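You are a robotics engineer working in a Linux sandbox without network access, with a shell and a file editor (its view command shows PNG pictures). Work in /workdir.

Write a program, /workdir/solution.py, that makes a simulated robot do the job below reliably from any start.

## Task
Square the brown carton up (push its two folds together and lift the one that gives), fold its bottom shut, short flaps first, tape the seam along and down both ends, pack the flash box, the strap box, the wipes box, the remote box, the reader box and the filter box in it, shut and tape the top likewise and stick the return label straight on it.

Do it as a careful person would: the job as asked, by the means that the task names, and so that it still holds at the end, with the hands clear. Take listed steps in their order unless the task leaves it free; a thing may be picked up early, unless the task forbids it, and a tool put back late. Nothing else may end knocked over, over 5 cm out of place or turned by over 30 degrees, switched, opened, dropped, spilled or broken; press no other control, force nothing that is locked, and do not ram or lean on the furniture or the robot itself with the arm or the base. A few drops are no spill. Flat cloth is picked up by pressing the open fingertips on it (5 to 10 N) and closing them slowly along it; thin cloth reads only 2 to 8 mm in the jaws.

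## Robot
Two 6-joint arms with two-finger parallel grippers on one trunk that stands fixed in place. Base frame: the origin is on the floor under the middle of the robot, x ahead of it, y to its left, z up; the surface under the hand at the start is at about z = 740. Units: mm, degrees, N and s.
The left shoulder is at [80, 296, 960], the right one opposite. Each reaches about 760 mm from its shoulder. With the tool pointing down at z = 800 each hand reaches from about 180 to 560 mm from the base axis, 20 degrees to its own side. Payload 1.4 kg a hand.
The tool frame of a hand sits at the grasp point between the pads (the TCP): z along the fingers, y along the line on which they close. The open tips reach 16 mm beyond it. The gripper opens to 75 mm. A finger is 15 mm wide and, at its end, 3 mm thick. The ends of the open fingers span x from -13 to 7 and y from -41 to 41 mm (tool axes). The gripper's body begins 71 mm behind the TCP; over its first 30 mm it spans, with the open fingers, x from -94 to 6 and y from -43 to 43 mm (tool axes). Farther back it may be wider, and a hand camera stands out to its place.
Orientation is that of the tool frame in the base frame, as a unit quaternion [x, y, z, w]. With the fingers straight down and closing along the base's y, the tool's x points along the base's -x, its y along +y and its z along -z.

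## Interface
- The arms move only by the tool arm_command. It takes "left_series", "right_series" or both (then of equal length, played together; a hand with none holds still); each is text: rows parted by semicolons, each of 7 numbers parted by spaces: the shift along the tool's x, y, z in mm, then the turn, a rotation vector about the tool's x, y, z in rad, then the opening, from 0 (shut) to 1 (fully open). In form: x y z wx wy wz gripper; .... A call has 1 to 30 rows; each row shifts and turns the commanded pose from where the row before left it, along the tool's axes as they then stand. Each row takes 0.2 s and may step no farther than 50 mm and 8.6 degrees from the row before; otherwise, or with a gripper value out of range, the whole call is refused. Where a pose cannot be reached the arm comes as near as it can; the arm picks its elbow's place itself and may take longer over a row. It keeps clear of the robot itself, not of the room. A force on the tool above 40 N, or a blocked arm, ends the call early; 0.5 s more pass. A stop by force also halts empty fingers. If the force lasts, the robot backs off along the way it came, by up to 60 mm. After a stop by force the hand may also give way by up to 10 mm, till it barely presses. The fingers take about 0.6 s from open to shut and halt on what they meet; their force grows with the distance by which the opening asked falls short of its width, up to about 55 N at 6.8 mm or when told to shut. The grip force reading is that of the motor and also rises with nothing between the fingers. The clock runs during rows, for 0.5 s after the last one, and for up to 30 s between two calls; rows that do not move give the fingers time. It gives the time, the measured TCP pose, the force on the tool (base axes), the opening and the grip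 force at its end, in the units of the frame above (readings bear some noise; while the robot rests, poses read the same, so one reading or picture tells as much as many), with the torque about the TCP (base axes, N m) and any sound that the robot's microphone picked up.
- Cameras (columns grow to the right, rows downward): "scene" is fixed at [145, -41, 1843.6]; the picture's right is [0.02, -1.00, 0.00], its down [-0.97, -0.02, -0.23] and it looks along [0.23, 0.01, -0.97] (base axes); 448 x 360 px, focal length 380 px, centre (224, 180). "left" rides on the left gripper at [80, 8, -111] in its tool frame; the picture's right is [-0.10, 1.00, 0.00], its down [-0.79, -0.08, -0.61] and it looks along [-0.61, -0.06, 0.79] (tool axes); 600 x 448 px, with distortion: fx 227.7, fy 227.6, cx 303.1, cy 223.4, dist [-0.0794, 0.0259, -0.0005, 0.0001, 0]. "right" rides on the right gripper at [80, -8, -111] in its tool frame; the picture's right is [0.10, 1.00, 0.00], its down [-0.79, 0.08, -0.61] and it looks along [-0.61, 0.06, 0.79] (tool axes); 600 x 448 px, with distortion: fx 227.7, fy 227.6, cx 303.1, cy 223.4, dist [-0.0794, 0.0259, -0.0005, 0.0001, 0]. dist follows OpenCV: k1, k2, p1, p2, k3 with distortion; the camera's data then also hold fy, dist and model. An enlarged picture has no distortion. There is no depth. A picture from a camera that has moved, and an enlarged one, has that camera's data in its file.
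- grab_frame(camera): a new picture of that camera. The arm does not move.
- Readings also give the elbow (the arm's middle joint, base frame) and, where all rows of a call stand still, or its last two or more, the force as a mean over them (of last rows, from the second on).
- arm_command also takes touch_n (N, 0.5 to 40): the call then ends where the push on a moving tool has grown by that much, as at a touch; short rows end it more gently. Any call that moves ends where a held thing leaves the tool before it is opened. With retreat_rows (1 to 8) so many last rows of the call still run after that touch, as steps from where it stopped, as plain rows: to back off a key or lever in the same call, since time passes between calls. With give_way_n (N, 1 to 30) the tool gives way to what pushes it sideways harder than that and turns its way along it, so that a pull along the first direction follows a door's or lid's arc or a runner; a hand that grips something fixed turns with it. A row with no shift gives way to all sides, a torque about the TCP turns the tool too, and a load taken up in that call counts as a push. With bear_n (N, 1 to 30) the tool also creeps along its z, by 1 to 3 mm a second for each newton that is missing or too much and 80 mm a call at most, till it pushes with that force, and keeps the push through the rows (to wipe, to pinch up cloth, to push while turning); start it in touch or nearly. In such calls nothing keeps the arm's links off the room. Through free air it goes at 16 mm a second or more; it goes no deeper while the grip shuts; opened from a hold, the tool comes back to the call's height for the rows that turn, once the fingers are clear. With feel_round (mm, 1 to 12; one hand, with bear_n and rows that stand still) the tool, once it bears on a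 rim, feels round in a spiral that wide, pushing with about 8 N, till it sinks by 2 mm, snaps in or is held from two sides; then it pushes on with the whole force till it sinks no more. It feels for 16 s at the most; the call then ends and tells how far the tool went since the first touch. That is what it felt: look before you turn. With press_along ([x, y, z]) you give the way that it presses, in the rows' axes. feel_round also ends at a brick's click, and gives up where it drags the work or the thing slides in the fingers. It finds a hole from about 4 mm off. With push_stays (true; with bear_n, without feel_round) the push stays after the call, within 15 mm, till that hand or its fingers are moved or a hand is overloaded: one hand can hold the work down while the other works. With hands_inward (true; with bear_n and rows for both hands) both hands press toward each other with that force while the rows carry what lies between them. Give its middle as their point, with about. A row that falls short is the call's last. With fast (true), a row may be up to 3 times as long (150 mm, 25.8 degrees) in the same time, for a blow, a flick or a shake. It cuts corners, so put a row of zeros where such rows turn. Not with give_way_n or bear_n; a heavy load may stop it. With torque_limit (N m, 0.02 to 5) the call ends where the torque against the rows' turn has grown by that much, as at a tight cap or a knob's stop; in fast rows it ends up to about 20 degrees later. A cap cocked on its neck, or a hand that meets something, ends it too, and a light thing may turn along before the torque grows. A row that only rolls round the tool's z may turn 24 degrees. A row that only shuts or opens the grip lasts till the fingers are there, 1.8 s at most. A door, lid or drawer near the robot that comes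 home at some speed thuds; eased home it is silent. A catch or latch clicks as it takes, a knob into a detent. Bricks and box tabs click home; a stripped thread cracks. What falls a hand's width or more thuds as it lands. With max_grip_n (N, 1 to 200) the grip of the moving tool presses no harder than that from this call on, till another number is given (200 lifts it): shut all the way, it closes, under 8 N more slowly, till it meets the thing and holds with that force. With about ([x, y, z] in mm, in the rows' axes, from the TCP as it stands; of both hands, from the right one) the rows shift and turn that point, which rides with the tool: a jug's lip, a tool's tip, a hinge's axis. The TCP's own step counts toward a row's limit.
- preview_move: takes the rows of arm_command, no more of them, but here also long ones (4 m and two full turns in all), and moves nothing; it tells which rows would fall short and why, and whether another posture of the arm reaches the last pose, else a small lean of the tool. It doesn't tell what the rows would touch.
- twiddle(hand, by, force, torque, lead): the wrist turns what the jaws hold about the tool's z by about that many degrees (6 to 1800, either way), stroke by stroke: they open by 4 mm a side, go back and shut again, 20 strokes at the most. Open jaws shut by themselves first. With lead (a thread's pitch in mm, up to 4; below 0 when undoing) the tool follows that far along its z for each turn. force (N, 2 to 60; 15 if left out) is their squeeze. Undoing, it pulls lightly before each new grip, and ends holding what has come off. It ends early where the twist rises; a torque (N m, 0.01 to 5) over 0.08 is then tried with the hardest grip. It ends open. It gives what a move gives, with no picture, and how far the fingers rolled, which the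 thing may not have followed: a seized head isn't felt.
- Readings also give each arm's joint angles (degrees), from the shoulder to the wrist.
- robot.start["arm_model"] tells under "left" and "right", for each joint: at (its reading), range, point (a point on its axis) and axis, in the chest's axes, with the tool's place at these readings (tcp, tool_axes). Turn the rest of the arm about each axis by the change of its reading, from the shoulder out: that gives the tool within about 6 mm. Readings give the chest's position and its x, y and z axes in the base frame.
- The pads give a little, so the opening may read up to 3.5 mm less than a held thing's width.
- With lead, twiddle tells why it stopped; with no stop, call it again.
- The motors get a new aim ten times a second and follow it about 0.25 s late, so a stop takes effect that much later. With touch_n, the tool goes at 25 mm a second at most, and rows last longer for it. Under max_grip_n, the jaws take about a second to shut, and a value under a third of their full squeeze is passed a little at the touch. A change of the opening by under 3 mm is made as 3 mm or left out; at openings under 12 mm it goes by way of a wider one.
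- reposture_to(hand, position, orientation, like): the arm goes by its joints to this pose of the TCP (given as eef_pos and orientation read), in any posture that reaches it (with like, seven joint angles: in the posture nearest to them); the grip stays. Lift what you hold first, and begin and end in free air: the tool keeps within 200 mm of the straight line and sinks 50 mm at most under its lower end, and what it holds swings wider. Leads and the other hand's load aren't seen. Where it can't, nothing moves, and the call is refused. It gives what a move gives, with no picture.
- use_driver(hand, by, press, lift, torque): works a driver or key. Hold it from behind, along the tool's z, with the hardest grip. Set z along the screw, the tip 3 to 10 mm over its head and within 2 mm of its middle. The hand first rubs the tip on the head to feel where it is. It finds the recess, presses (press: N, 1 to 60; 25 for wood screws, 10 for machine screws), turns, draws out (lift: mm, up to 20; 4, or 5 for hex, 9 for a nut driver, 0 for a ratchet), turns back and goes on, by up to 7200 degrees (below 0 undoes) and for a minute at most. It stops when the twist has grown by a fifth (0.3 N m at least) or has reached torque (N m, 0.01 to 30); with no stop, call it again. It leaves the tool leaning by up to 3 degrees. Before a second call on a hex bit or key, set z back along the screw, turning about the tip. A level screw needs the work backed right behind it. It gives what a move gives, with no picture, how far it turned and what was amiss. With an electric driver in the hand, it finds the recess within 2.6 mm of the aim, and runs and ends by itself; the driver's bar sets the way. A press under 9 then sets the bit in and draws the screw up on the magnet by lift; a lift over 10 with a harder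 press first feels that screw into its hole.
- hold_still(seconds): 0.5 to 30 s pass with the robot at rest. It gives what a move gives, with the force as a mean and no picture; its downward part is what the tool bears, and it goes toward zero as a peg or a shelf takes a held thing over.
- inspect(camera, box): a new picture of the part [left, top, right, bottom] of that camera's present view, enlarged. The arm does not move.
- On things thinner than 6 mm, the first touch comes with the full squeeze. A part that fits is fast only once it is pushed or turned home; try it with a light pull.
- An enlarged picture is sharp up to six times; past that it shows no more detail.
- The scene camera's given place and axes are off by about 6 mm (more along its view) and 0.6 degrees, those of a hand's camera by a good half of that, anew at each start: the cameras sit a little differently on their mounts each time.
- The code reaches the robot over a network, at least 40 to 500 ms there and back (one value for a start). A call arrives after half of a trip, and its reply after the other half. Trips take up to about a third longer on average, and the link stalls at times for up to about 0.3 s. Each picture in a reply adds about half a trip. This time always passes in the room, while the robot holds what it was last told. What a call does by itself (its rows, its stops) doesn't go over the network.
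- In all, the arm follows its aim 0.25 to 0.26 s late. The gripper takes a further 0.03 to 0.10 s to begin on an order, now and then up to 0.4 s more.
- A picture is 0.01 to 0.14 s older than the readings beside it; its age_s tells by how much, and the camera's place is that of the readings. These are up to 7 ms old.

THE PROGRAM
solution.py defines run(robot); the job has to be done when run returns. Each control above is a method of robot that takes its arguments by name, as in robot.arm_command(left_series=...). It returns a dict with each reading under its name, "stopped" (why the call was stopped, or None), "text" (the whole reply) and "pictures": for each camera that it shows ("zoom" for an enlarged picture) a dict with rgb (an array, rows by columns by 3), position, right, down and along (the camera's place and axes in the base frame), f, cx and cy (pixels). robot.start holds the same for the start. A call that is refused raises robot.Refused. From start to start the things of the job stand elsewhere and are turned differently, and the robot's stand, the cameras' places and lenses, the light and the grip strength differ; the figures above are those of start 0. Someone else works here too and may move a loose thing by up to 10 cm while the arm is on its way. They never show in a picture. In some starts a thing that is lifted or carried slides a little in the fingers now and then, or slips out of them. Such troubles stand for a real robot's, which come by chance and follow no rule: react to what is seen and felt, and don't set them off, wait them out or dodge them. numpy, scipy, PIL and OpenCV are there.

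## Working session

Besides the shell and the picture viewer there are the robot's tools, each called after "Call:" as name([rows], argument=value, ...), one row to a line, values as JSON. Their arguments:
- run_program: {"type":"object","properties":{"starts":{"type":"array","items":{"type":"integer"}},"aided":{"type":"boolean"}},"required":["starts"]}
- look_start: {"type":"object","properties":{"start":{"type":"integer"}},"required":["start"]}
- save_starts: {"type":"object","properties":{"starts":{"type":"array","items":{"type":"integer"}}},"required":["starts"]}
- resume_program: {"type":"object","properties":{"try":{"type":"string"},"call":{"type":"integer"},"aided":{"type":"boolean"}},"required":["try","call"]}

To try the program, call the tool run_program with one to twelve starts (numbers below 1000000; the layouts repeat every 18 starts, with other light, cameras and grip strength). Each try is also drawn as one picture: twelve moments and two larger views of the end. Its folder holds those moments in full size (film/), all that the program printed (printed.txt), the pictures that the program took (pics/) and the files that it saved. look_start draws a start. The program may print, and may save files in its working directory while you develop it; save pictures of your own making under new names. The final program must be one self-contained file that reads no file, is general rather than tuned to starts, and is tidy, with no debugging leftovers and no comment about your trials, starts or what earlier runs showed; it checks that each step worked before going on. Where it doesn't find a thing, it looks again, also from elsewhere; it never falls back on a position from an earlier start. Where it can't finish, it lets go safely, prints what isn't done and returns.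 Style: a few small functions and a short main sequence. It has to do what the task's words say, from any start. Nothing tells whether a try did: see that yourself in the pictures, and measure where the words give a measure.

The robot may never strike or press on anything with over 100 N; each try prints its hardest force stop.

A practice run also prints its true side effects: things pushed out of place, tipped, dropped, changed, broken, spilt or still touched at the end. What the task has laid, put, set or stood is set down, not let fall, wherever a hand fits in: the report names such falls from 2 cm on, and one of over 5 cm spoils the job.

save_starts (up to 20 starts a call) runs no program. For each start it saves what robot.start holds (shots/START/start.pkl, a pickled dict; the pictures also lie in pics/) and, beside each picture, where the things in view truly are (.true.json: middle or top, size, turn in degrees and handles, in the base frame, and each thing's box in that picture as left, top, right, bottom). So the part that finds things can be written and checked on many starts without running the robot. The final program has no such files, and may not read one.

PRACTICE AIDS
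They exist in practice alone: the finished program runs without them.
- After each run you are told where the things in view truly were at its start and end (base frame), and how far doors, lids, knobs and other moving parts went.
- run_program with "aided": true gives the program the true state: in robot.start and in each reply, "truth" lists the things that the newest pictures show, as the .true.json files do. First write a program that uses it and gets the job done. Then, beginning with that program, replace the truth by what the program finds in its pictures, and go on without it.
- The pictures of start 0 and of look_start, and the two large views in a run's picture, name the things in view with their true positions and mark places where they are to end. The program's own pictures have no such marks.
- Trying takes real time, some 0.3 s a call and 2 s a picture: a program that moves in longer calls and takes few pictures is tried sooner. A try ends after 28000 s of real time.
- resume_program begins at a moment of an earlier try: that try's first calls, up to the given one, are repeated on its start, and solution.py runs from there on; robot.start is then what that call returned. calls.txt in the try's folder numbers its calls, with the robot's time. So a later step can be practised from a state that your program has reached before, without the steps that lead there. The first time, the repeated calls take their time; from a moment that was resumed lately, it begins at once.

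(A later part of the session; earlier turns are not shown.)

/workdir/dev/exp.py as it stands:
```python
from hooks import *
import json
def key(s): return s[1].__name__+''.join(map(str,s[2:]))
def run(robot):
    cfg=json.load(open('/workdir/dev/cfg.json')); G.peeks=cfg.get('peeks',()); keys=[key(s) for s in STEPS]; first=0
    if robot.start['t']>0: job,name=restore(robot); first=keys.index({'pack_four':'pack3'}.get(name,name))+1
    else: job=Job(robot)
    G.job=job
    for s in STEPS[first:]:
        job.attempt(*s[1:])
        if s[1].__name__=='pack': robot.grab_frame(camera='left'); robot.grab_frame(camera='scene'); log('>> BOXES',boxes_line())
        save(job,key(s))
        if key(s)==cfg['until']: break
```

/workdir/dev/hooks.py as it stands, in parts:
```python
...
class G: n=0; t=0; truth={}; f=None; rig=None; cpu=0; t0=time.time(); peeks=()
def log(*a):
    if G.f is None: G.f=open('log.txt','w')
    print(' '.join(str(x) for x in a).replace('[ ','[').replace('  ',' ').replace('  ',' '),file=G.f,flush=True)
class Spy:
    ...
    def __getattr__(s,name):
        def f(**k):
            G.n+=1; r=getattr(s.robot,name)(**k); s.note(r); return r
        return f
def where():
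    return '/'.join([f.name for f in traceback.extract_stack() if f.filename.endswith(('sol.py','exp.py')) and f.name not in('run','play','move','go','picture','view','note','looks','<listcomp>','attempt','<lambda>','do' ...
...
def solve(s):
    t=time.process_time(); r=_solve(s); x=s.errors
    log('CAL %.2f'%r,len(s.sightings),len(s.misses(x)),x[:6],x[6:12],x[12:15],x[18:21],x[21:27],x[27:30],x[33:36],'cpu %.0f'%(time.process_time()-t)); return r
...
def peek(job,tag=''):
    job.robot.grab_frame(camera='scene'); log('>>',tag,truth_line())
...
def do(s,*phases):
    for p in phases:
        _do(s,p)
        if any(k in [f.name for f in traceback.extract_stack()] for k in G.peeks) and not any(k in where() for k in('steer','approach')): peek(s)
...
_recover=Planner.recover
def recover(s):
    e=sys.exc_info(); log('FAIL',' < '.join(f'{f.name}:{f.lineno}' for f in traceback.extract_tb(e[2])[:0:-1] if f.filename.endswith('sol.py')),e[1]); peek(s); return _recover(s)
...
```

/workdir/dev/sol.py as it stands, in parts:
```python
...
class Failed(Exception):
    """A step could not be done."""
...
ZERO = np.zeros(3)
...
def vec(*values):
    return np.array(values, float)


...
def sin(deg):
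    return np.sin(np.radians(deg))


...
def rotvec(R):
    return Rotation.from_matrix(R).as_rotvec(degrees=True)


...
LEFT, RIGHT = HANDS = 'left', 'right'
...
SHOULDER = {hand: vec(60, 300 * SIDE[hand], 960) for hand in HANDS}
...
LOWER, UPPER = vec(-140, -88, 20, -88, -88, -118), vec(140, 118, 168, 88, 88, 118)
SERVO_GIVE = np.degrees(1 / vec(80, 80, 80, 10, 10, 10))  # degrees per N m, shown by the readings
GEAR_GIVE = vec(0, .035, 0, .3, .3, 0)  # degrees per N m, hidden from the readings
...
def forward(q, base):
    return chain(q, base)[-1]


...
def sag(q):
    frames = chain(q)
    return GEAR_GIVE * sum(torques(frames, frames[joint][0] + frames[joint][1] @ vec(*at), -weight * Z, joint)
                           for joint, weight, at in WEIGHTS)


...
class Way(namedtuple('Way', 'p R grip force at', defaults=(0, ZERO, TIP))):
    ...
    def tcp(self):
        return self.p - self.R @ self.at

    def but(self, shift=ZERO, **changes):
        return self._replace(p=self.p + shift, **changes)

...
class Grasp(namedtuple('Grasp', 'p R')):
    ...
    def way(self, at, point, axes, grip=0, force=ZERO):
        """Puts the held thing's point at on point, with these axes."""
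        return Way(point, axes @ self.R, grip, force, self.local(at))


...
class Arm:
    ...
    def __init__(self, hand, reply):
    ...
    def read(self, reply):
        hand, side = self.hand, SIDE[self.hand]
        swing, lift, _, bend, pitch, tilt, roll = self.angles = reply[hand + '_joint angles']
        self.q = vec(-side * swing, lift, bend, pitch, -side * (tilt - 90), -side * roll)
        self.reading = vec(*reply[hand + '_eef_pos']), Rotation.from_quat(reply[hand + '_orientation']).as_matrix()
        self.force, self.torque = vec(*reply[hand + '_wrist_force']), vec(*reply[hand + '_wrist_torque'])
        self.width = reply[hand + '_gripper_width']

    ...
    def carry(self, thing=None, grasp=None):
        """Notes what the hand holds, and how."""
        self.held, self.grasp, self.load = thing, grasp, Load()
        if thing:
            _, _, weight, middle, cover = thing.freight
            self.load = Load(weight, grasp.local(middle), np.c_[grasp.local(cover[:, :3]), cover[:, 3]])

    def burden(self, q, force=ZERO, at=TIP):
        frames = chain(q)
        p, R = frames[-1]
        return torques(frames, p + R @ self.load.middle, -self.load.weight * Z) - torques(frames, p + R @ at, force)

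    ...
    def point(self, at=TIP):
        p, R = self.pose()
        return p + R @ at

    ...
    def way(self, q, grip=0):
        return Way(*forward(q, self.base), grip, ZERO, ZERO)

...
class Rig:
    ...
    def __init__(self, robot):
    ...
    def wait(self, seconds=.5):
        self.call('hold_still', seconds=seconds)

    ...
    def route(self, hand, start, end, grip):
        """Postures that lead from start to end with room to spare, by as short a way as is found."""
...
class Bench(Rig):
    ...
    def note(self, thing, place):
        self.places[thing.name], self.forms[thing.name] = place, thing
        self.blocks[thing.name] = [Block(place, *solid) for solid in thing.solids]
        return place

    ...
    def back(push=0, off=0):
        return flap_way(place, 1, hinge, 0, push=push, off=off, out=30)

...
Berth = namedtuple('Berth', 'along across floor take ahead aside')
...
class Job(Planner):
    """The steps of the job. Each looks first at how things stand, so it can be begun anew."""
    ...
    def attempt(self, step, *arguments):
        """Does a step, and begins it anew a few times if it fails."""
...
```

```bash
cd /workdir; sed -n '79,236p' runs/121_start9/log.txt | grep -v "^?" | cut -c1-230 | awk 'NR<48 || NR>95'
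```

```text
=== tape_bottom call 329 t=630.7 cpu 9 wall 223
@330 flip_once/tip/find carton [469.3 -14. -23.3] in[478. -11. 911.] -23.0
@331 tip/approach/find carton [470.3 -14. -23.3] in[478. -11. 911.] -23.0
#332 t=637.3 approach/hover/travel l p[518.9 95.3 933. ] e[2.5 2.3 2. ] F[0.7 0.9 -0.7] w0.0 q[-11 22 128 -48 39 2] 
#333 t=642.3 approach/hover/travel r p[425. -119.7 932.4] e[0.8 1.3 1.4] F[0.7 -0.7 0.3] w0.0 q[40 0 156 -57 34 11] 
@337 tip/approach/find carton [470.3 -14. -22.3] bbf=90 fbf=90 lbf=90 lw=89 rbf=90 in[478. -11. 911.] -23.0
#338 t=646.0 flip_once/tip/approach l p[517.4 95.7 930.3] e[3. 1.9 -0.7] F[0.4 0.4 0.3] w0.0 q[-11 22 128 -48 38 2] 
#338 t=646.0 flip_once/tip/approach r p[425.2 -119.3 931.2] e[-0.9 2.5 0.2] F[0.2 0.8 -0.4] w0.0 q[40 0 156 -58 32 11] 
#339 t=649.5 flip_once/tip/approach l p[509.6 77.7 867.5] e[2. 0.5 1.5] F[-1.1 0.7 1.5] w0.0 q[-14 34 131 -64 35 1] 
#339 t=649.5 flip_once/tip/approach r p[432.3 -106.5 865.1] e[-0.6 -1.4 -0.9] F[0.2 -0.1 0. ] w0.0 q[41 23 156 -80 33 11] 
#344 t=655.1 flip_once/tip l p[499.2 53.3 867.2] e[-0.1 -3.5 1.2] F[3.3 7.8 -0.1] w0.0 q[-18 34 132 -66 32 0] 
#344 t=655.1 flip_once/tip r p[440.8 -82.6 869.6] e[-0.5 2.2 3.6] F[-3.3 -6.8 0.6] w0.0 q[43 25 151 -78 34 11] 
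#345 t=659.9 flip_once/tip l p[471.9 80. 862.5] e[-0.5 -2.5 -2.5] F[-4.2 10.9 -1.6] w0.0 q[-15 65 36 82 29 -19] 
#345 t=659.9 flip_once/tip r p[482.6 -64.6 870.4] e[6.8 5.8 5.4] F[-3.1 -11.2 0.6] w0.0 q[16 63 37 76 -33 16] 
#346 t=663.9 flip_once/tip l p[471.7 105.9 843.6] e[-0.1 -1.7 -4.4] F[0.5 0.2 -0.2] w0.0 q[-12 63 45 76 29 -17] 
#346 t=663.9 flip_once/tip r p[471.7 -94. 845.2] e[-4.6 1.4 -2.8] F[-1.6 -0.6 0.4] w0.0 q[14 63 44 75 -32 12] 
#347 t=665.5 flip_once/tip l p[472.7 120.3 899.3] e[1.2 -2.3 -3.7] F[2.2 -0.4 0.3] w0.0 q[-12 45 63 65 26 -16] 
#347 t=665.5 flip_once/tip r p[474.3 -108.8 901. ] e[-2.4 1.6 -2. ] F[2.6 0.5 -0.6] w0.0 q[13 45 62 63 -29 11] 
@347 flip_once/tip carton [474.1 6.1 1.3] 
#348 t=669.9 withdraw/rest/travel l p[176.8 493.4 970.6] e[8.2 1.7 -2.8] F[0. 1.5 1.7] w0.0 q[59 -7 110 70 0 -2] 
#349 t=673.6 withdraw/rest/travel r p[178.6 -494.6 967.5] e[1.1 -0.6 -0.5] F[1. -0.9 0. ] w0.0 q[-61 -8 111 67 -3 -2] 
@351 tip/expect/find carton [475.6 2.6 -0.7] bbf=90 fbf=90 lbf=90 lw=89 rbf=90 in[526. 7. 855.] 90.0
=== flip_once call 352 t=676.6 cpu 12 wall 264
@353 flip_again/tip/find carton [475.6 2.6 -0.7] in[526. 7. 855.] 90.0
@354 tip/approach/find carton [475.6 2.6 -0.7] in[526. 7. 855.] 90.0
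#355 t=683.7 approach/hover/travel l p[460.4 119.5 919. ] e[3.3 0.2 2. ] F[0.3 0.5 0.8] w0.0 q[-20 8 149 -53 8 -7] 
#356 t=688.7 approach/hover/travel r p[454.5 -116.3 918.6] e[0.4 -2.6 1.6] F[1.3 -0.4 0.9] w0.0 q[22 4 152 -56 -7 4] 
@360 tip/approach/find carton [476.1 3.6 0.3] bbf=90 fbf=90 lbf=90 lw=89 in[526. 7. 855.] 90.0
#361 t=692.6 flip_again/tip/approach l p[458.2 118.3 917.6] e[2.7 -1.7 0.6] F[0.4 -0.9 -0.3] w0.0 q[-20 8 149 -53 8 -7] 
#361 t=692.6 flip_again/tip/approach r p[453.4 -113.3 916.3] e[-3.2 -0.2 -0.7] F[-0.3 -1.5 0.3] w0.0 q[22 4 152 -56 -8 4] 
#362 t=696.0 flip_again/tip/approach l p[456.1 103.3 849.6] e[0.5 1.3 -2.4] F[0.2 0.5 0.7] w0.0 q[-23 27 150 -74 4 -8] 
#362 t=696.0 flip_again/tip/approach r p[455. -96.9 851.9] e[-1.6 -1.8 -0.1] F[-0.4 0.6 -1.3] w0.0 q[25 24 152 -76 -5 5] 
#367 t=701.5 flip_again/tip l p[457.2 78.6 854.3] e[1.5 -1.3 2.3] F[1.1 8.8 -1.4] w0.0 q[-27 28 148 -73 1 -9] 
#367 t=701.5 flip_again/tip r p[454.2 -69.7 855.4] e[-2.3 3.4 3.4] F[0.2 -8. 0.1] w0.0 q[30 25 150 -75 -2 6] 
#368 t=706.4 flip_again/tip l p[456.2 103.8 827.6] e[-5.8 -2.6 -0.4] F[-5.3 8.3 -1.6] w0.0 q[-13 68 42 81 30 -16] 
#368 t=706.4 flip_again/tip r p[477.7 -38.4 835.8] e[13.3 8.2 7.8] F[-2.4 -8.7 -0.1] w0.0 q[19 70 34 74 -35 19] 
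#369 t=710.4 flip_again/tip l p[464.1 129. 807.5] e[2.6 -2.3 -3.5] F[1.1 0.5 0.2] w0.0 q[-10 68 44 78 30 -13] 
#369 t=710.4 flip_again/tip r p[461.9 -70.6 808.3] e[-2.9 1. -2.7] F[3.4 1.1 0.3] w0.0 q[16 70 41 74 -34 16] 
#370 t=712.0 flip_again/tip l p[463.5 143.1 863.4] e[2.2 -3.3 -2.6] F[0.6 -0.4 0. ] w0.0 q[-9 44 73 57 27 -12] 
#370 t=712.0 flip_again/tip r p[466.5 -86.7 866. ] e[1.4 -0.1 0. ] F[0.1 0.2 0.5] w0.0 q[16 44 72 52 -29 15] 
@370 flip_again/tip carton [463.2 29.9 0.9] 
#371 t=715.5 withdraw/rest/travel l p[176.2 494.2 972.4] e[7.6 2.6 -1. ] F[0.7 0.3 0.9] w0.0 q[59 -7 109 70 0 -2] 
#372 t=719.3 withdraw/rest/travel r p[177.5 -495.1 967.7] e[0.1 -1.1 -0.4] F[1. -1.3 0.2] w0.0 q[-61 -8 111 67 -3 -2] 
@374 tip/expect/find carton [462.7 28.9 -1.8] fbf=90 lbf=90 lw=89 rbf=90 in[473. 30. 748.] 178.0
=== flip_again call 375 t=722.3 cpu 15 wall 310
@376 take/approach/find flash box [669.2 360. 2. ] off[-5.8 -0. 0. ]
#377 t=727.2 approach/hover/travel l p[660.1 360.9 847.5] e[3.9 1.3 0.9] F[0.2 0.7 -0.3] w74.9 q[6 61 42 43 2 2] 
#475 t=895.3 seek/hand_view/travel r p[296. -447.6 986.6] e[-2.6 1.9 -3.5] F[1.4 -0.2 -0.2] w74.9 q[-16 -12 114 57 12 -50] 
#476 t=901.9 seek/hand_view/travel r p[279. -47.1 1041.2] e[0.8 -0.4 -4.4] F[1.2 1.3 1.6] w74.9 q[ 72 -15 116 48 25 -100] 
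@478 pack/find carton [462.2 28.2 -2.5] fbf=90 lbf=90 lw=89 in[474. 30. 748.] 178.0
#479 t=904.9 pack l p[527.7 25.2 974.8] e[5.4 -0.4 3.8] F[0. -0.6 -0.8] w46.8 q[-33 58 18 78 -14 -29] 
#480 t=910.0 pack l p[543. -16.5 826. ] e[20.4 -2.7 24. ] F[-0.6 1.3 3.6] w46.8 q[-32 53 64 31 -4 -33] 
#482 t=912.7 pack l p[542.9 -16.6 824.1] e[20.2 -2.8 22.1] F[-1.1 0.1 4.1] w55.6 q[-32 53 64 31 -4 -33] 
#483 t=916.6 pack l p[525.8 25.8 968.2] e[3.4 0.2 -2.7] F[-1.5 -0.1 0.5] w55.9 q[-33 59 16 79 -14 -29] 
#484 t=921.4 withdraw/rest/travel l p[173.1 491.3 973.6] e[4.5 -0.3 0.2] F[1.2 1.1 1.2] w0.0 q[59 -8 109 71 -1 -2] 
#485 t=928.3 withdraw/rest/travel r p[304. -405.3 978.3] e[0.1 0.4 -2.4] F[0.8 -0.2 -0.5] w0.0 q[-11 -11 113 59 8 -40] 
#486 t=932.6 withdraw/rest/travel r p[176.9 -494.5 966.2] e[-0.6 -0.5 -1.9] F[0.6 0.9 -0.3] w0.0 q[-60 -9 111 66 -2 -3] 
>> BOXES fla[52. 36. 767.]1/0 str[55. -37. 763.]-2/0 wip[69. -44. 793.]2/0
=== pack2 call 491 t=936.3 cpu 31 wall 534
@492 take/approach/find remote box [457.6 262.5 1.8] off[-7.4 0.5 -0.2]
#493 t=939.9 approach/hover/travel l p[454. 262.6 830.8] e[0.3 0.3 1. ] F[-0.4 0.1 -0.2] w63.7 q[-5 30 96 40 -2 -8] 
@496 take/approach/find remote box [457.1 262.5 2.8] off[-7.9 0.5 0.8]
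#497 t=943.1 pack/take/approach l p[455.2 261.2 831.4] e[1.9 -1.1 1.6] F[-0.9 -0.1 0.3] w63.7 q[-5 30 96 40 -2 -9] 
#498 t=947.1 pack/take/approach l p[467.5 261.4 751.6] e[4.9 -1.3 1.8] F[-0.6 0.1 0.6] w63.7 q[-5 41 98 27 -2 -9] 
#502 t=951.6 pack/take l p[466.3 261. 749.8] e[3.7 -1.8 0. ] F[0. 0.8 1.2] w39.5 q[-5 41 98 27 -2 -9] 
#503 t=954.1 pack/take l p[457.9 262.9 836.3] e[4.7 0.6 -3.5] F[1.8 -0.1 0.1] w39.5 q[-5 30 95 42 -2 -9] 
#504 t=958.5 pack/hover/travel l p[527.6 26.4 971.5] e[6.2 0.8 0.6] F[-1.4 0.9 -0.2] w39.5 q[-33 58 18 77 -14 -29] 
GRASP@507 remote box [1.5 -0. 1. ] [0. 0. 0.] true-was [5.8 2.6 0.9] true-now [5. 2.6 -0.6] tilt 17 age 0
@509 pack/find carton [464.7 21.2 -0. ] bbf=90 lbf=90 lw=89 in[475. 26. 748.] 180.0
LIMIT pack left -8 [-33.9 61.2 11.9 81.9 -15.6 -32.2]
#510 t=963.2 pack l p[511.9 33.8 936. ] e[-0. -0. 0.] F[1.4 -1.3 -0.3] w39.5 q[-33 59 22 79 -15 -31] {'left hand out of reach, approached as far as the arm can': "row 2 (row 2: the arm can't take that pose from this posture; short
FAIL do:1459 < pack:1755 a hand was stopped
>> bbf=90 lbf=90 lw=89 in[475. 26. 748.] 180.0
#512 t=964.5 recover l p[520.6 25.3 939.5] e[8.7 -8.5 3.5] F[1.8 -1.1 -0.1] w39.5 q[-34 60 21 77 -15 -31] 
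LIMIT recover left -59 [-34. 77.3 -39.2 123.1 -15.2 -31.3]
#513 t=967.1 recover l p[484.9 38.4 856.3] e[0. -0. -0.] F[0. 0.4 -0.3] w39.5 q[-34 71 17 85 -15 -32] {'left hand out of reach, approached as far as the arm can': 'row 9 (row 9: joint 4 at its end (1 is at the shoulder); short by 
#514 t=970.9 recover/lay/travel l p[456.1 262. 831.9] e[-0.9 -0.5 1.6] F[1.4 -1.3 0.3] w39.5 q[-6 31 94 42 -2 -9] 
GRASP@518 remote box [-0.5 0. 1. ] [-0. -0.4 0. ] true-was [6.9 -0.9 0.2] true-now [7.7 -0.8 -0.7] tilt 0 age 0
#519 t=976.8 recover/lay l p[468.3 257.3 808.5] e[1.3 -5.7 56. ] F[-6. 6. 26.8] w39.5 q[-5 34 96 35 1 -7] 
#523 t=984.2 seek/rest/travel l p[ 3.5 515.9 974.4] e[2.4 2.2 1. ] F[0.1 0.7 0.1] w39.5 q[104 -8 110 71 0 -2] 
#524 t=986.8 seek/rest/travel r p[ 10.1 -516.2 966.1] e[0.1 -0.1 -1.9] F[0.1 -1.4 0.1] w0.0 q[-106 -9 111 66 -3 -2] 
#527 t=994.9 seek/hand_view/travel l p[393.9 218.5 960.6] e[0.4 0.5 2.7] F[-1.9 0.8 -1.4] w74.6 q[-26 19 86 75 -13 62] {'heard': 'thud'} 
#530 t=1000.1 seek/hand_view/travel l p[301.8 298.4 950.2] e[2. 0.3 2. ] F[1.7 -0.1 1.4] w74.6 q[ 6 -25 130 58 21 104] 
#533 t=1009.7 seek/hand_view/travel l p[360.4 248.5 956.3] e[0.7 0.9 2.8] F[0.1 -0.4 0.5] w74.6 q[-18 3 104 64 -26 -64] 
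#534 t=1011.1 seek/hand_view/travel l p[381.3 238.5 957. ] e[0.8 0.8 2.5] F[-1.6 0. -0.9] w74.6 q[-21 6 101 64 -31 -81] 
#538 t=1017.3 sweep/hand_view/travel l p[454.6 560.6 990.3] e[-0.7 -2.1 5.3] F[-1. -2.4 -0.5] w74.6 q[51 39 61 71 38 -72] 
#541 t=1022.5 sweep/hand_view/travel l p[507.5 376.8 1010.8] e[2.5 1.3 2.3] F[2.2 1.1 0.7] w74.6 q[20 35 52 75 20 -30] 
#544 t=1028.2 sweep/hand_view/travel l p[462.1 220. 1039.6] e[3.7 -1.1 5.1] F[1.5 0.5 1.4] w74.6 q[-2 -3 103 42 9 -88] 
#547 t=1034.5 sweep/rest/travel l p[ 2.3 515.1 974.2] e[1.2 1.4 0.8] F[0.3 -1. -0.9] w0.0 q[105 -8 110 71 0 -2] 
#548 t=1041.9 sweep/hand_view/travel r p[465.3 -517.2 1032.5] e[-1.4 -0.9 -2.3] F[-0.3 0. 0. ] w74.9 q[-22 29 55 72 3 -60] 
#551 t=1050.6 sweep/hand_view/travel r p[442.2 -348.2 987.7] e[-1.5 0.5 -4.4] F[0.9 0.1 -0.9] w74.9 q[-24 1 109 42 -26 85] 
#554 t=1055.0 sweep/hand_view/travel r p[410.5 -209.1 1052.6] e[-0.4 0.6 -6.2] F[-0.5 -0.3 -1.7] w74.9 q[ 2 -1 92 66 -15 97] 
#557 t=1061.2 sweep/rest/travel r p[ 9.7 -517.5 966.1] e[-0.4 -1.5 -2. ] F[-0.4 -1.8 1.2] w0.0 q[-106 -8 111 66 -3 -2] 
FAIL find:1002 < approach:1483 < take:1504 < pack:1750 the remote box is not to be seen
>> in[485. 308. 815.] -164.0
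```

View /workdir/runs/121_start9/film.png

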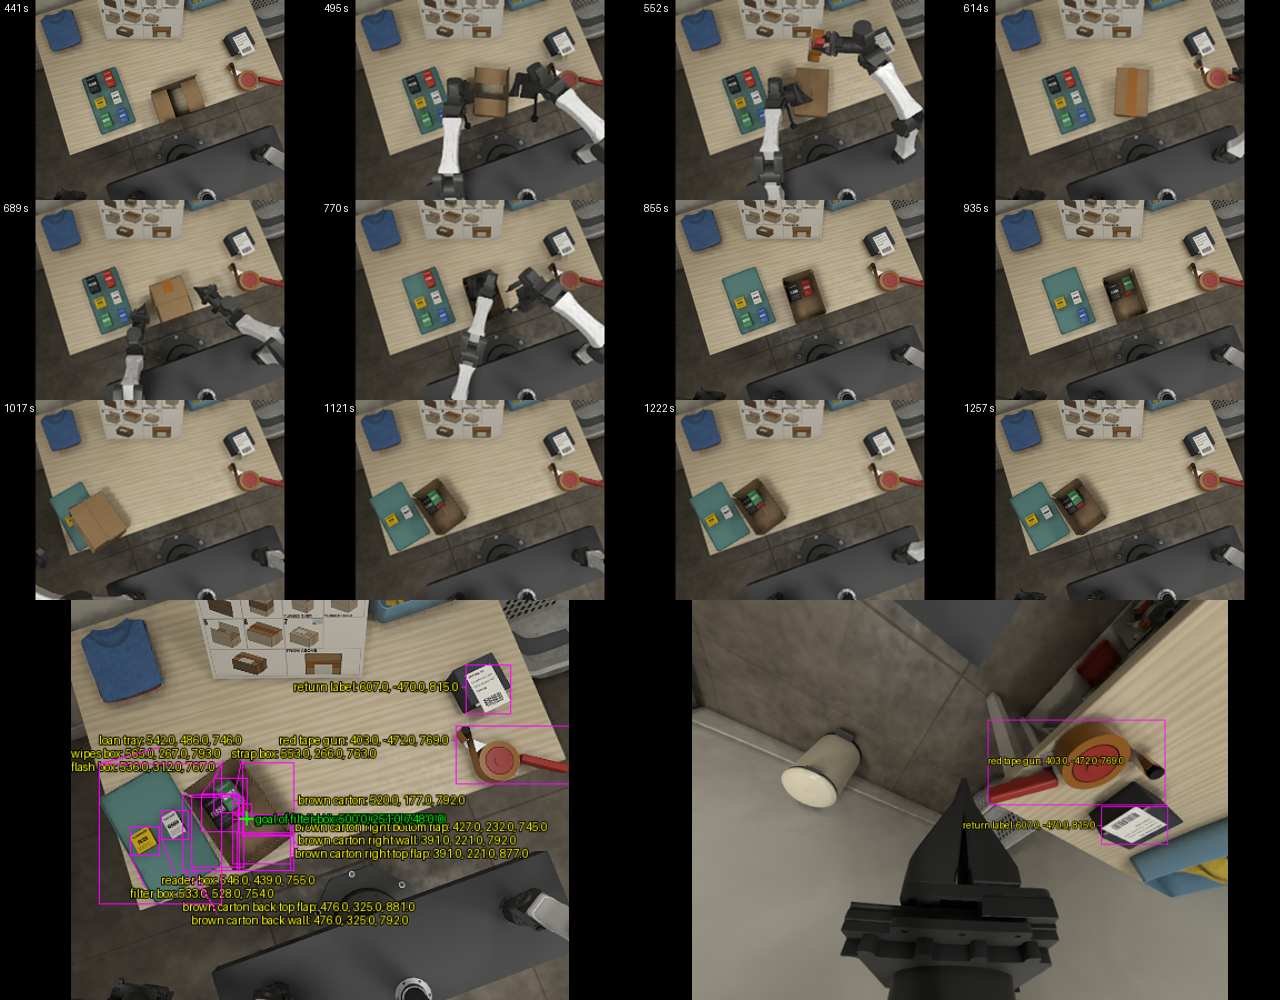

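```bash
cd /workdir; for r in 108_start0 110_start1 110_start11 121_start9; do echo $r; grep " pack l " runs/$r/log.txt | awk 'NR%4==2' | cut -c1-120; done; grep "^#510" runs/121_start9/log.txt | cut -c130-520; sed -n 28,75p dev/feas.py
```

```text
108_start0
#370 t=678.2 pack l p[456.2 9.9 780.9] e[-0.6 0.9 1. ] F[-2.3 1.6 -0.5] w52.0 q[-46 52 75 40 -33 -40] 
#397 t=723.9 pack l p[459.7 -55.5 777.9] e[1.7 -1.7 4.9] F[0.3 0.3 -0.3] w42.8 q[-42 44 95 6 -10 -47] 
#424 t=769.4 pack l p[452.1 -64. 802.1] e[1.2 -1.8 4.5] F[-1.6 1.2 -0.1] w46.6 q[-42 46 80 27 -7 -46] 
#451 t=814.5 pack l p[451.1 15.9 810.2] e[0.1 -2.3 4. ] F[0.1 0.3 0.3] w39.4 q[-43 50 69 50 -25 -41] 
#516 t=923.1 pack l p[426.5 -90.7 778.8] e[1.9 -3.8 7.8] F[0.5 0.2 0.2] w41.1 q[-48 46 88 15 7 42] 
#545 t=976.2 pack l p[355.8 -87.5 772.6] e[1.2 -2.2 7.4] F[0.9 -0.6 -0.2] w53.4 q[-45 57 66 49 30 37] 
110_start1
#393 t=666.6 pack l p[463.7 66.5 788.2] e[0.8 -1.4 4.1] F[0.7 -1.2 -1.3] w51.8 q[-40 45 86 31 -33 -26] 
#420 t=706.8 pack l p[467.4 0. 784.6] e[1. -3.9 7.1] F[-0.5 -0.2 -0.5] w43.1 q[-36 39 101 4 -7 -33] 
#447 t=747.0 pack l p[474.7 -9. 829.1] e[19.5 -5.5 25.7] F[0.4 1.5 5.4] w46.8 q[-35 44 77 33 -3 -32] 
#474 t=787.0 pack l p[469.6 59.9 834.4] e[14. -18. 25.3] F[-0.3 -0.2 4.8] w39.5 q[-34 52 57 62 -19 -30] 
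#521 t=861.0 pack l p[425.4 -20.3 774.1] e[4.2 -2.3 8. ] F[-0.1 1.6 1.6] w41.2 q[-41 39 101 10 9 56] 
#549 t=906.4 pack l p[355.3 -18.9 776.8] e[1.8 -3.3 9.4] F[0.6 1.1 0.8] w53.2 q[-38 50 78 48 30 52] 
110_start11
121_start9
#403 t=769.9 pack l p[533.8 60.1 779.3] e[2.5 -0.1 3.2] F[1. -0.7 -2.1] w51.7 q[-35 57 67 34 -30 -25] 
#441 t=837.2 pack l p[533.8 -6.2 777.4] e[4.5 -3.2 4.8] F[0. 0. -0.2] w43.2 q[-31 50 84 8 -3 -35] 
#480 t=910.0 pack l p[543. -16.5 826. ] e[20.4 -2.7 24. ] F[-0.6 1.3 3.6] w46.8 q[-32 53 64 31 -4 -33] 
proached as far as the arm can': "row 2 (row 2: the arm can't take that pose from this posture; short by 11.0 mm and 2.0 degrees)"} 
        for a in s.arms.values(): a.unsure=False
    def survey(s):
        for t,p in zip((TOP,TRAY,FLAT,GUN,FEEDER,LEAFLET),s.layout): s.note(t,p)
    def stays(s,name,near): return name!='label feeder' or s.right.aim.grip>0
    def check_grasp(s,*a): pass
    def in_carton(s,forms): return s.places[forms[0].name]==s.places['carton']
    def expect(s,wanted,*o,why): s.note(wanted,s.places[wanted.name])
    def find(s,*forms,**k):
        t=forms[0]; p=s.places[t.name]; f=s.robot.robot
        if 'box' in t.name: p=s.layout[1].moved(*OFF[[b.name for b in BOXES].index(t.name)]).facing(0); f.hold,f.hand=box_size(t)[1],LEFT
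        if 'gun' in t.name: f.hold,f.hand=21,RIGHT
        return s.note(t,p)
    def swivel(s,hand,*a): s.robot.robot.hold,s.robot.robot.hand=2.6,hand; return super().swivel(hand,*a)
    def steer(s,*a): pass
    def call(s,name,**k):
        r=super().call(name,**k); s.heard+='rip'*20+'snap'; return r
    def move(s,step=15,turn=7,left=(),right=(),**o):
        p=dict(left=left,right=right); Q={h:a.solve(p[h] or [a.aim]) for h,a in s.arms.items()}
        def bad(k,v,lim,what):
            if v<s.worst.get(k,(lim,))[0]: s.worst[k]=(round(v),what+('*' if step==48 else ''))
        for h,a in s.arms.items():
            if p[h]:
                q=Q[h]; sl=slack(q); bad(h[0]+'j',sl.min(),4,'j%d'%sl.min(0).argmin())
                cl={n:s.clearance(h,q,p[h][0].grip,[m for m in [*s.blocks,*HANDS] if m!=n]).min() for n in s.blocks if n not in('carton','home','work') and not(n.endswith(' box') and 'pack' in name) and not(n=='tape gun' and ('gun' in name or 'tape' in name)) and not(n in('table','tray') and a.held) and not(n=='label feeder' and name=='take_label')}
                n=min(cl,key=cl.get); bad(h[0]+'c',cl[n],-3,n)
        n=max(map(len,Q.values())); g=ball_gaps(*(x for h in HANDS for x in balls(np.resize(Q[h],(n,6)),SHOULDER[h],0))); g2=ball_gaps(*(x for h in HANDS[::-1] for x in balls(np.resize(Q[h],(n,6)),SHOULDER[h],0)))
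        bad('x',min(g[:,:7].min(),g2[:,:7].min()),10,'links'); bad('y',g.min(),-8,'hands')
        super().move(step,turn,left,right,**o)
if __name__=='__main__':
  os.makedirs('/tmp/dry',exist_ok=True); os.chdir('/tmp/dry')
  for n in map(int,sys.argv[1:]):
    f=Fake(start(0)); j=Dry(Spy(f)); j.layout=LAY[n]; out=[]; t0=time.process_time()
    for _,step,*a in STEPS:
        j.worst={}; name=step.__name__+''.join(map(str,a))
        try: step(j,*a)
        except Failed as e: out.append(f'{name} FAILED {e}'); break
        if name=='lay_outx': out.append('(%.1f %s)'%((lambda c,n:(c,vec(*n).round()))(*j.suit(FLAT,j.opening,j.places['carton'])))+('moved' if j.places['carton']!=LAY[n][2] else ''))
        if name==os.environ.get('UNTIL'): break
        p=j.places['tape gun' if name=='turn_gun' else 'carton']
        if j.worst or name in('tape_bottom','turn_gun','shift','square'): out.append(name+' %.0f,%.0f,%.0f'%p+''.join(f' !{h}:{a},{b}' for h,(a,b) in j.worst.items()))
    print(n,'t%.0f cpu%.0f'%(f.t,time.process_time()-t0),'; '.join(out),flush=True)grep: runs/110_start11/log.txt: No such file or directory
```

```bash
cd /workdir; tools/ed <<'E'
sub(('''    def command(self, way):
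        """The pose to ask for so that the soft arm takes up a way and pushes as it says."""
        q, = self.solve([way])
        q = q - self.offsets - sag(q) - (SERVO_GIVE + GEAR_GIVE) * self.burden(q, way.force, way.at)
        return forward(np.clip(q, LOWER + 1, UPPER - 1), SHOULDER[self.hand])
''','''    def give(self, q, way):
        return self.offsets + sag(q) + (SERVO_GIVE + GEAR_GIVE) * self.burden(q, way.force, way.at)

    def posture(self, way):
        """Joint angles for a way. Where it is out of reach, the tool gives up its lean sooner than its place."""
        def miss(q):
            p, R = forward(q, self.base)
            return np.r_[p + R @ way.at - way.p, rotvec(way.R.T @ R)]

        q, = self.solve([way])
        low, high = vec(LOWER + (1, 1, 6, 1, 1, 1), UPPER - 1) + self.give(np.clip(q, LOWER, UPPER), way)
        if (q < low).any() or (q > high).any():
            q = least_squares(miss, np.clip(q, low + .5, high - .5), bounds=(low, high), max_nfev=15).x
        return q

    def command(self, way):
        """The pose to ask for so that the soft arm takes up a way and pushes as it says."""
        q = self.posture(way)
        return forward(np.clip(q - self.give(q, way), LOWER + 1, UPPER - 1), SHOULDER[self.hand])
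'''),
("""        start, end = np.clip(arm.solve([arm.aim, way]), LOWER, UPPER)
        stops = self.route(hand, start, end, max(arm.width, way.grip))
""","""        stops = self.route(hand, arm.posture(arm.aim), arm.posture(way), max(arm.width, way.grip))
"""),
('''            try:
                return step(self, *arguments)
            except (Failed, self.robot.Refused):
                with contextlib.suppress(Failed, self.robot.Refused):
                    self.recover()
                if not tries_left:
                    raise
''','''            try:
                if self.again:
                    self.recover()
                return step(self, *arguments)
            except (Failed, self.robot.Refused):
                if not tries_left:
                    raise
'''),
('''        except (Failed, robot.Refused) as error:
''','''        except (Failed, robot.Refused) as error:
            with contextlib.suppress(Failed, robot.Refused):
                job.attempt(Job.recover)
'''),
("""Berth = namedtuple('Berth', 'along across floor take ahead aside')
BERTHS = [Berth(55, 28, 748, 28, 32, 17), Berth(55, -27, 748, 28, 32, 17), Berth(50, -36, 780, 12, 24, 13),
          Berth(50, 42, 788, 12, 24, 13), Berth(48, 31, 748, 20, 26, 17), Berth(48, -29, 748, 20, 26, 17)]
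""","""Berth = namedtuple('Berth', 'across floor take ahead aside')
BERTHS = [Berth(28, 748, 28, 32, 17), Berth(-27, 748, 28, 32, 17), Berth(-36, 780, 14, 26, 13),
          Berth(42, 788, 14, 26, 13), Berth(31, 748, 20, 27, 17), Berth(-29, 748, 20, 27, 17)]
"""),
("# a box's place in the carton, the floor","# a box's place across the carton's far half, the floor"),
("((3, 0, 985), (3, 0, 865), (3, .3, 835), (0, 1, max(level + 12, 812)), (0, 1, level))]","((7, 0, 985), (5, 0, 865), (8, .3, 832), (3, 1, max(level + 12, 812)), (0, 1, level))]"),
("    along = berth.along + grasp.p[0] - (up - height / 2) * sin(ahead - taken)\n","    along = min(4 + 1.6 * ahead, 55 + grasp.p[0] - (up - height / 2) * sin(ahead - taken))\n"),
("""        self.wait()
        self.left.carry()
""","""        self.wait()
        if self.left.point(ZERO)[2] > self.left.aim.tcp[2] + 17:
            self.do(dict(left=[way.but(grip=0) for way in back[LEFT]]))
            raise Failed(f'the {box.name} does not go down')
        self.left.carry()
"""))
E
sed -i "s/_wrist_force'\]=\(.*\)$/&/" dev/feas.py; grep -n "wrist_force" dev/feas.py; grep -n "def recover" -A3 dev/hooks.py
```

```text
13:            q=inverse(p,R,SHOULDER[h]); k=SIDE[h]; r.update({h+'_eef_pos':list(p),h+'_orientation':Rotation.from_matrix(R).as_quat(),h+'_joint angles':[-k*q[0],q[1],0,q[2],q[3],90-k*q[4],-k*q[5]],h+'_wrist_force':[0,0,0.],h+'_gripper_width':max(s.g[h],s.hold if h==s.hand else 0),h+'_grip_force':0})
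135:def recover(s):
136-    e=sys.exc_info(); log('FAIL',' < '.join(f'{f.name}:{f.lineno}' for f in traceback.extract_tb(e[2])[:0:-1] if f.filename.endswith('sol.py')),e[1]); peek(s); return _recover(s)
137-Planner.recover=recover
138-_check=Planner.check_grasp
```

```bash
cd /workdir; python3 - <<'E'
import re
s=open('dev/hooks.py').read()
s=s.replace("""    e=sys.exc_info(); log('FAIL',' < '.join(f'{f.name}:{f.lineno}' for f in traceback.extract_tb(e[2])[:0:-1] if f.filename.endswith('sol.py')),e[1]); peek(s); return _recover(s)
""","""    peek(s); return _recover(s)
def failed(s,why):
    Exception.__init__(s,why); log('FAIL',' < '.join(f'{f.name}:{f.lineno}' for f in traceback.extract_stack()[::-1] if f.filename.endswith('sol.py')),why)
Failed.__init__=failed
""")
s=s.replace("""            G.n+=1; r=getattr(s.robot,name)(**k); s.note(r); return r
""","""            G.n+=1
            try: r=getattr(s.robot,name)(**k)
            except s.Refused as e: log('FAIL refused',name,where(),str(e)[:200]); raise
            s.note(r); return r
""")
open('dev/hooks.py','w').write(s)
s=open('dev/feas.py').read()
s=s.replace("h+'_wrist_force':[0,0,0.],","h+'_wrist_force':[0,0,0.],h+'_wrist_torque':[0,0,0.],")
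open('dev/feas.py','w').write(s)
E
(tools/feas > /tmp/feas.txt 2>&1 &)
```

```text
(no output)
```

Call:
resume_program(try="121_start9", call=451, aided=true)

```text
start 9: the program ran to its end; ended at 1887 s after 475 calls; force stops 0; side effects: none; picture: runs/122_start9/film.png
truly, at the start (base frame, mm): brown carton middle [542.0, 69.0, 742.0], turned -105.0 degrees; flash box middle [675.0, 360.0, 764.0], turned -88.0 degrees; brown carton inside top [499.0, 81.0, 818.0], turned -105.0 degrees; strap box middle [678.0, 270.0, 760.0], turned -88.0 degrees; wipes box middle [470.0, 352.0, 758.0], turned -88.0 degrees; remote box middle [465.0, 262.0, 757.0], turned -88.0 degrees; reader box middle [568.0, 266.0, 755.0], turned -88.0 degrees; filter box middle [570.0, 356.0, 754.0], turned -88.0 degrees; return label middle [607.0, -470.0, 815.0], turned -84.0 degrees; brown carton back bottom flap middle [418.0, -53.0, 751.0], turned to 0.0 degrees (shut 90.0, open 0.0); brown carton right bottom flap middle [412.0, -87.0, 744.0], turned to -0.0 degrees (shut 90.0, open 0.0); brown carton back wall middle [503.0, -76.0, 751.0], turned to 178.0 degrees (shut 90.0, open 0.0); brown carton front bottom flap middle [457.0, 92.0, 742.0], turned to 0.0 degrees (shut 90.0, open 0.0); brown carton left bottom flap middle [469.0, 125.0, 748.0], turned to 0.0 degrees (shut 90.0, open 0.0); brown carton back top flap middle [589.0, -99.0, 751.0], turned to 0.0 degrees (shut 90.0, open 0.0); brown carton left wall middle [551.0, 103.0, 748.0], turned to 2.0 degrees (shut 90.0, open 0.0)
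truly, at the end (base frame, mm): brown carton middle [535.0, 98.0, 792.0], turned -23.0 degrees; return label middle [607.0, -470.0, 815.0], turned -84.0 degrees; red tape gun middle [400.0, -483.0, 769.0], turned 52.0 degrees
truly, parts that move: brown carton back bottom flap turns from 90 (shut) to 0 (open) degrees: 0 at the start, -2 to 90.4 on the way, 90 at the end; brown carton right bottom flap turns from 90 (shut) to 0 (open) degrees: -0 at the start, -0 to 91.4 on the way, 89.7 at the end; brown carton back wall turns from 90 (shut) to 0 (open) degrees: 178 at the start, 91 to 178 on the way, 91.1 at the end; brown carton front bottom flap turns from 90 (shut) to 0 (open) degrees: 0 at the start, 0 to 90.4 on the way, 90 at the end; brown carton left bottom flap turns from 90 (shut) to 0 (open) degrees: 0 at the start, 0 to 92.1 on the way, 89.7 at the end; brown carton back top flap turns from 90 (shut) to 0 (open) degrees: 0 at the start, 0 to 90.5 on the way, 90.2 at the end; brown carton left wall turns from 90 (shut) to 0 (open) degrees: 2 at the start, 2 to 89 on the way, 88.9 at the end; brown carton left top flap turns from 90 (shut) to 0 (open) degrees: -0.7 at the start, -0.7 to 109.1 on the way, 89.9 at the end
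```

```bash
cd /workdir; tools/sm 122; cat /tmp/feas.txt | cut -c1-260; grep -n "===\|FAIL\|MOVED\|GRASP\|BOXES\|EXC\| pack l .*w[345]" runs/122_start9/log.txt | cut -c1-180 | awk '!/ pack l /{print} / pack l /{n++; if(n%4==2)print}'
```

```text
== 122_start9 last: shut_top call 629 t=1200.8 cpu 20 wall 653 |  rej 6
 after shut_top: FAIL expect:1596 < seal:1735 < tape_top:1840 < attempt:1849 the tape does not hold
 after shut_top: FAIL expect:1596 < seal:1735 < tape_top:1840 < attempt:1849 the tape does not hold
 after shut_top: FAIL expect:1596 < seal:1735 < tape_top:1840 < attempt:1849 the tape does not hold
 after shut_top: FAIL expect:1596 < seal:1735 < tape_top:1840 < attempt:1849 the tape does not hold
 after shut_top: EXC expect:1596 < seal:1735 < tape_top:1840 < attempt:1849 sol.Failed: the tape does not hold
0 t917 cpu24 turn_gun 306,-439,-100; square 419,-62,0; shut_bottom 302,-65,-93 !x:7,links; tape_bottom 441,-30,-22; shift 408,-20,23
1 t914 cpu26 turn_gun 256,-301,-81; square 411,42,1; shut_bottom 281,91,-86 !x:6,links; tape_bottom 437,73,-20; shift 402,34,24
2 t929 cpu23 turn_gun 333,-393,-101; square 420,-19,0; shut_bottom 320,-17,-91 !x:8,links; tape_bottom 444,-6,-22; shift 404,-8,24
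3 t928 cpu25 turn_gun 340,-434,61; square 535,89,11; tape_bottom 451,56,-20; shift 447,53,15
4 t934 cpu23 turn_gun 338,-579,62; square 451,-39,0; tape_bottom 450,-4,-22; shift 443,-4,16
5 t919 cpu26 turn_gun 274,-384,-100; square 374,-5,3; shut_bottom 266,-69,-93 !x:2,links; tape_bottom 421,34,-13; shift 404,-2,24
6 t929 cpu25 turn_gun 420,-460,-119; square 418,-92,-3; shut_bottom 336,-1,-90 !x:10,links; tape_bottom 450,-32,-22; shift 409,-21,23
7 t915 cpu22 turn_gun 342,-458,64; square 422,87,-5; tape_bottom 449,47,-21; shift 401,47,24
8 t929 cpu20 turn_gun 285,-319,-80; square 419,36,0; tape_bottom 450,23,-22; shift 403,23,24
9 t935 cpu27 turn_gun 400,-572,66; square 534,-23,9; tape_bottom 494,-2,-21; shift 483,-4,9
10 t900 cpu22 turn_gun 410,-421,68; square 434,134,19; stand_up 309,2,-90 !lj:0,j2; shut_bottom 309,2,-90 !x:6,links; tape_bottom 445,61,-20; shift 400,66,23
11 t935 cpu26 turn_gun 482,-399,77; square 464,132,2; tape_bottom 452,67,-19; shift 449,66,14
12 t928 cpu22 turn_gun 376,-558,65; square 419,-12,0; tape_bottom 450,0,-22; shift 404,0,24
13 t916 cpu21 turn_gun 268,-316,-80; square 419,50,0; shut_bottom 303,67,-87 !x:7,links; tape_bottom 450,28,-22; shift 403,27,24
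14 t938 cpu22 turn_gun 449,-545,69; square 463,-12,0; tape_bottom 457,1,-22; shift 452,0,15
15 t918 cpu25 turn_gun 504,-322,-80; square 413,40,1; shut_bottom 284,91,-86 !x:7,links; tape_bottom 450,23,-22; pack2 400,23,0 !lc:-17,table; shift 403,22,24
16 t932 cpu24 turn_gun 332,-574,69; square 466,-19,7; tape_bottom 450,-4,-22; shift 417,-4,22
17 t905 cpu18 turn_gun 553,-215,-79; square 420,84,0; shut_bottom 300,64,-87 !x:7,links; tape_bottom 449,44,-22; shift 402,44,24
10:GRASP@467 wipes box [1. 0. 1.] [-0. -0.4 0. ] true-was [6. 1.9 2. ] true-now [5.6 1.9 0.6] tilt 15 age 0
18:#479 t=901.7 pack l p[517.7 -14.3 805.6] e[3. -1.7 4.7] F[-0.7 0.4 0. ] w46.8 q[-33 50 72 27 -4 -34] 
23:>> BOXES fla[51. 36. 767.]1/0 str[55. -36. 763.]-2/0 wip[40. -27. 793.]-1/0
24:=== pack2 call 489 t=920.7 cpu 6 wall 449
33:GRASP@505 remote box [-1. 0. 0.5] [0. 0. 0.] true-was [3.9 1.1 0.2] true-now [5. 1.1 0.2] tilt 15 age 0
42:#518 t=973.1 pack l p[522.1 61.3 809.2] e[2.5 -2. 3.3] F[-0.6 0.6 -0.1] w39.5 q[-33 54 62 45 -24 -27] 
48:>> BOXES fla[51. 36. 767.]1/0 str[50. -40. 763.]-13/0 wip[39. -34. 793.]-12/0 rem[46. 20. 800.]-2/0
49:=== pack3 call 529 t=998.1 cpu 11 wall 508
64:=== turn_between call 548 t=1032.7 cpu 12 wall 532
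73:GRASP@564 reader box [1. -0. 0.] [0. 1.5 -0. ] true-was [6.8 3.2 1.4] true-now [6.8 4.4 1. ] tilt 8 age 0
76:#568 t=1066.0 pack l p[473.4 -57.5 772.7] e[3.8 -3.3 6.2] F[-0.8 1.3 0.1] w41.3 q[-40 49 84 14 11 51] 
81:>> BOXES fla[-52. -37. 767.]1/0 str[-51. 39. 763.]-13/0 wip[-39. 34. 793.]-12/0 rem[-46. -20. 800.]-2/0 rea[46. 46. 758.]-5/0
82:=== pack4 call 578 t=1085.3 cpu 15 wall 566
91:GRASP@594 filter box [1.5 -0. -0.5] [-0. -0.4 0. ] true-was [6.3 1.1 0.8] true-now [6.4 2.6 0.6] tilt 9 age 0
94:#598 t=1119.4 pack l p[404.8 -53.4 771. ] e[3. -1.4 4.2] F[0.3 0.7 0.6] w53.6 q[-38 63 54 57 31 48] 
99:>> BOXES fla[-52. -37. 767.]1/0 str[-51. 39. 763.]-13/0 wip[-39. 34. 793.]-12/0 rem[-46. -20. 800.]-2/0 rea[46. 46. 758.]-5/0 fil[47. -32. 757.]2/0
100:=== pack5 call 608 t=1138.6 cpu 17 wall 603
116:=== shut_top call 629 t=1200.8 cpu 20 wall 653
159:GRASP@690 tape gun [-1. 0. 3.] [0. 0.4 -0. ] true-was [5.9 1.4 -0.7] true-now [7.1 4. -0.4] tilt 92 age 0
186:GRASP@709 tape gun [-0. 0. 1.5] [0. 0.8 -0. ] true-was [11. 4.9 -3.6] true-now [11.1 5.2 -4.5] tilt 1 age 0
194:FAIL expect:1596 < seal:1735 < tape_top:1840 < attempt:1849 the tape does not hold
225:GRASP@760 tape gun [-0.5 0. 4. ] [0. 0.8 -0. ] true-was [6.7 1.7 -0.5] true-now [8.2 4.7 -0.9] tilt 91 age 0
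252:GRASP@779 tape gun [0. 0. 0.] [0. 0. 0.] true-was [11.8 5.3 -3.8] true-now [11.8 5.3 -3.8] tilt 1 age 0
260:FAIL expect:1596 < seal:1735 < tape_top:1840 < attempt:1849 the tape does not hold
291:GRASP@830 tape gun [-1.5 0. 3. ] [-0. 1.1 -0. ] true-was [7.4 1.1 -1.3] true-now [8.2 3.4 -0.5] tilt 91 age 0
318:GRASP@849 tape gun [-0.5 -0. 0. ] [0. 0. 0.] true-was [11. 5.5 -4.4] true-now [10.7 5.1 -4.5] tilt 1 age 0
326:FAIL expect:1596 < seal:1735 < tape_top:1840 < attempt:1849 the tape does not hold
357:GRASP@900 tape gun [-4. 0. 2.] [0. 0. 0.] true-was [7.6 0.3 -4.6] true-now [8.2 3.2 -1.3] tilt 91 age 0
384:GRASP@919 tape gun [-1. 0. -0.] [-0. -0.8 0. ] true-was [11.3 5.1 -3.3] true-now [10.8 4.4 -4.2] tilt 1 age 0
392:FAIL expect:1596 < seal:1735 < tape_top:1840 < attempt:1849 the tape does not hold
393:EXC expect:1596 < seal:1735 < tape_top:1840 < attempt:1849 sol.Failed: the tape does not hold
```

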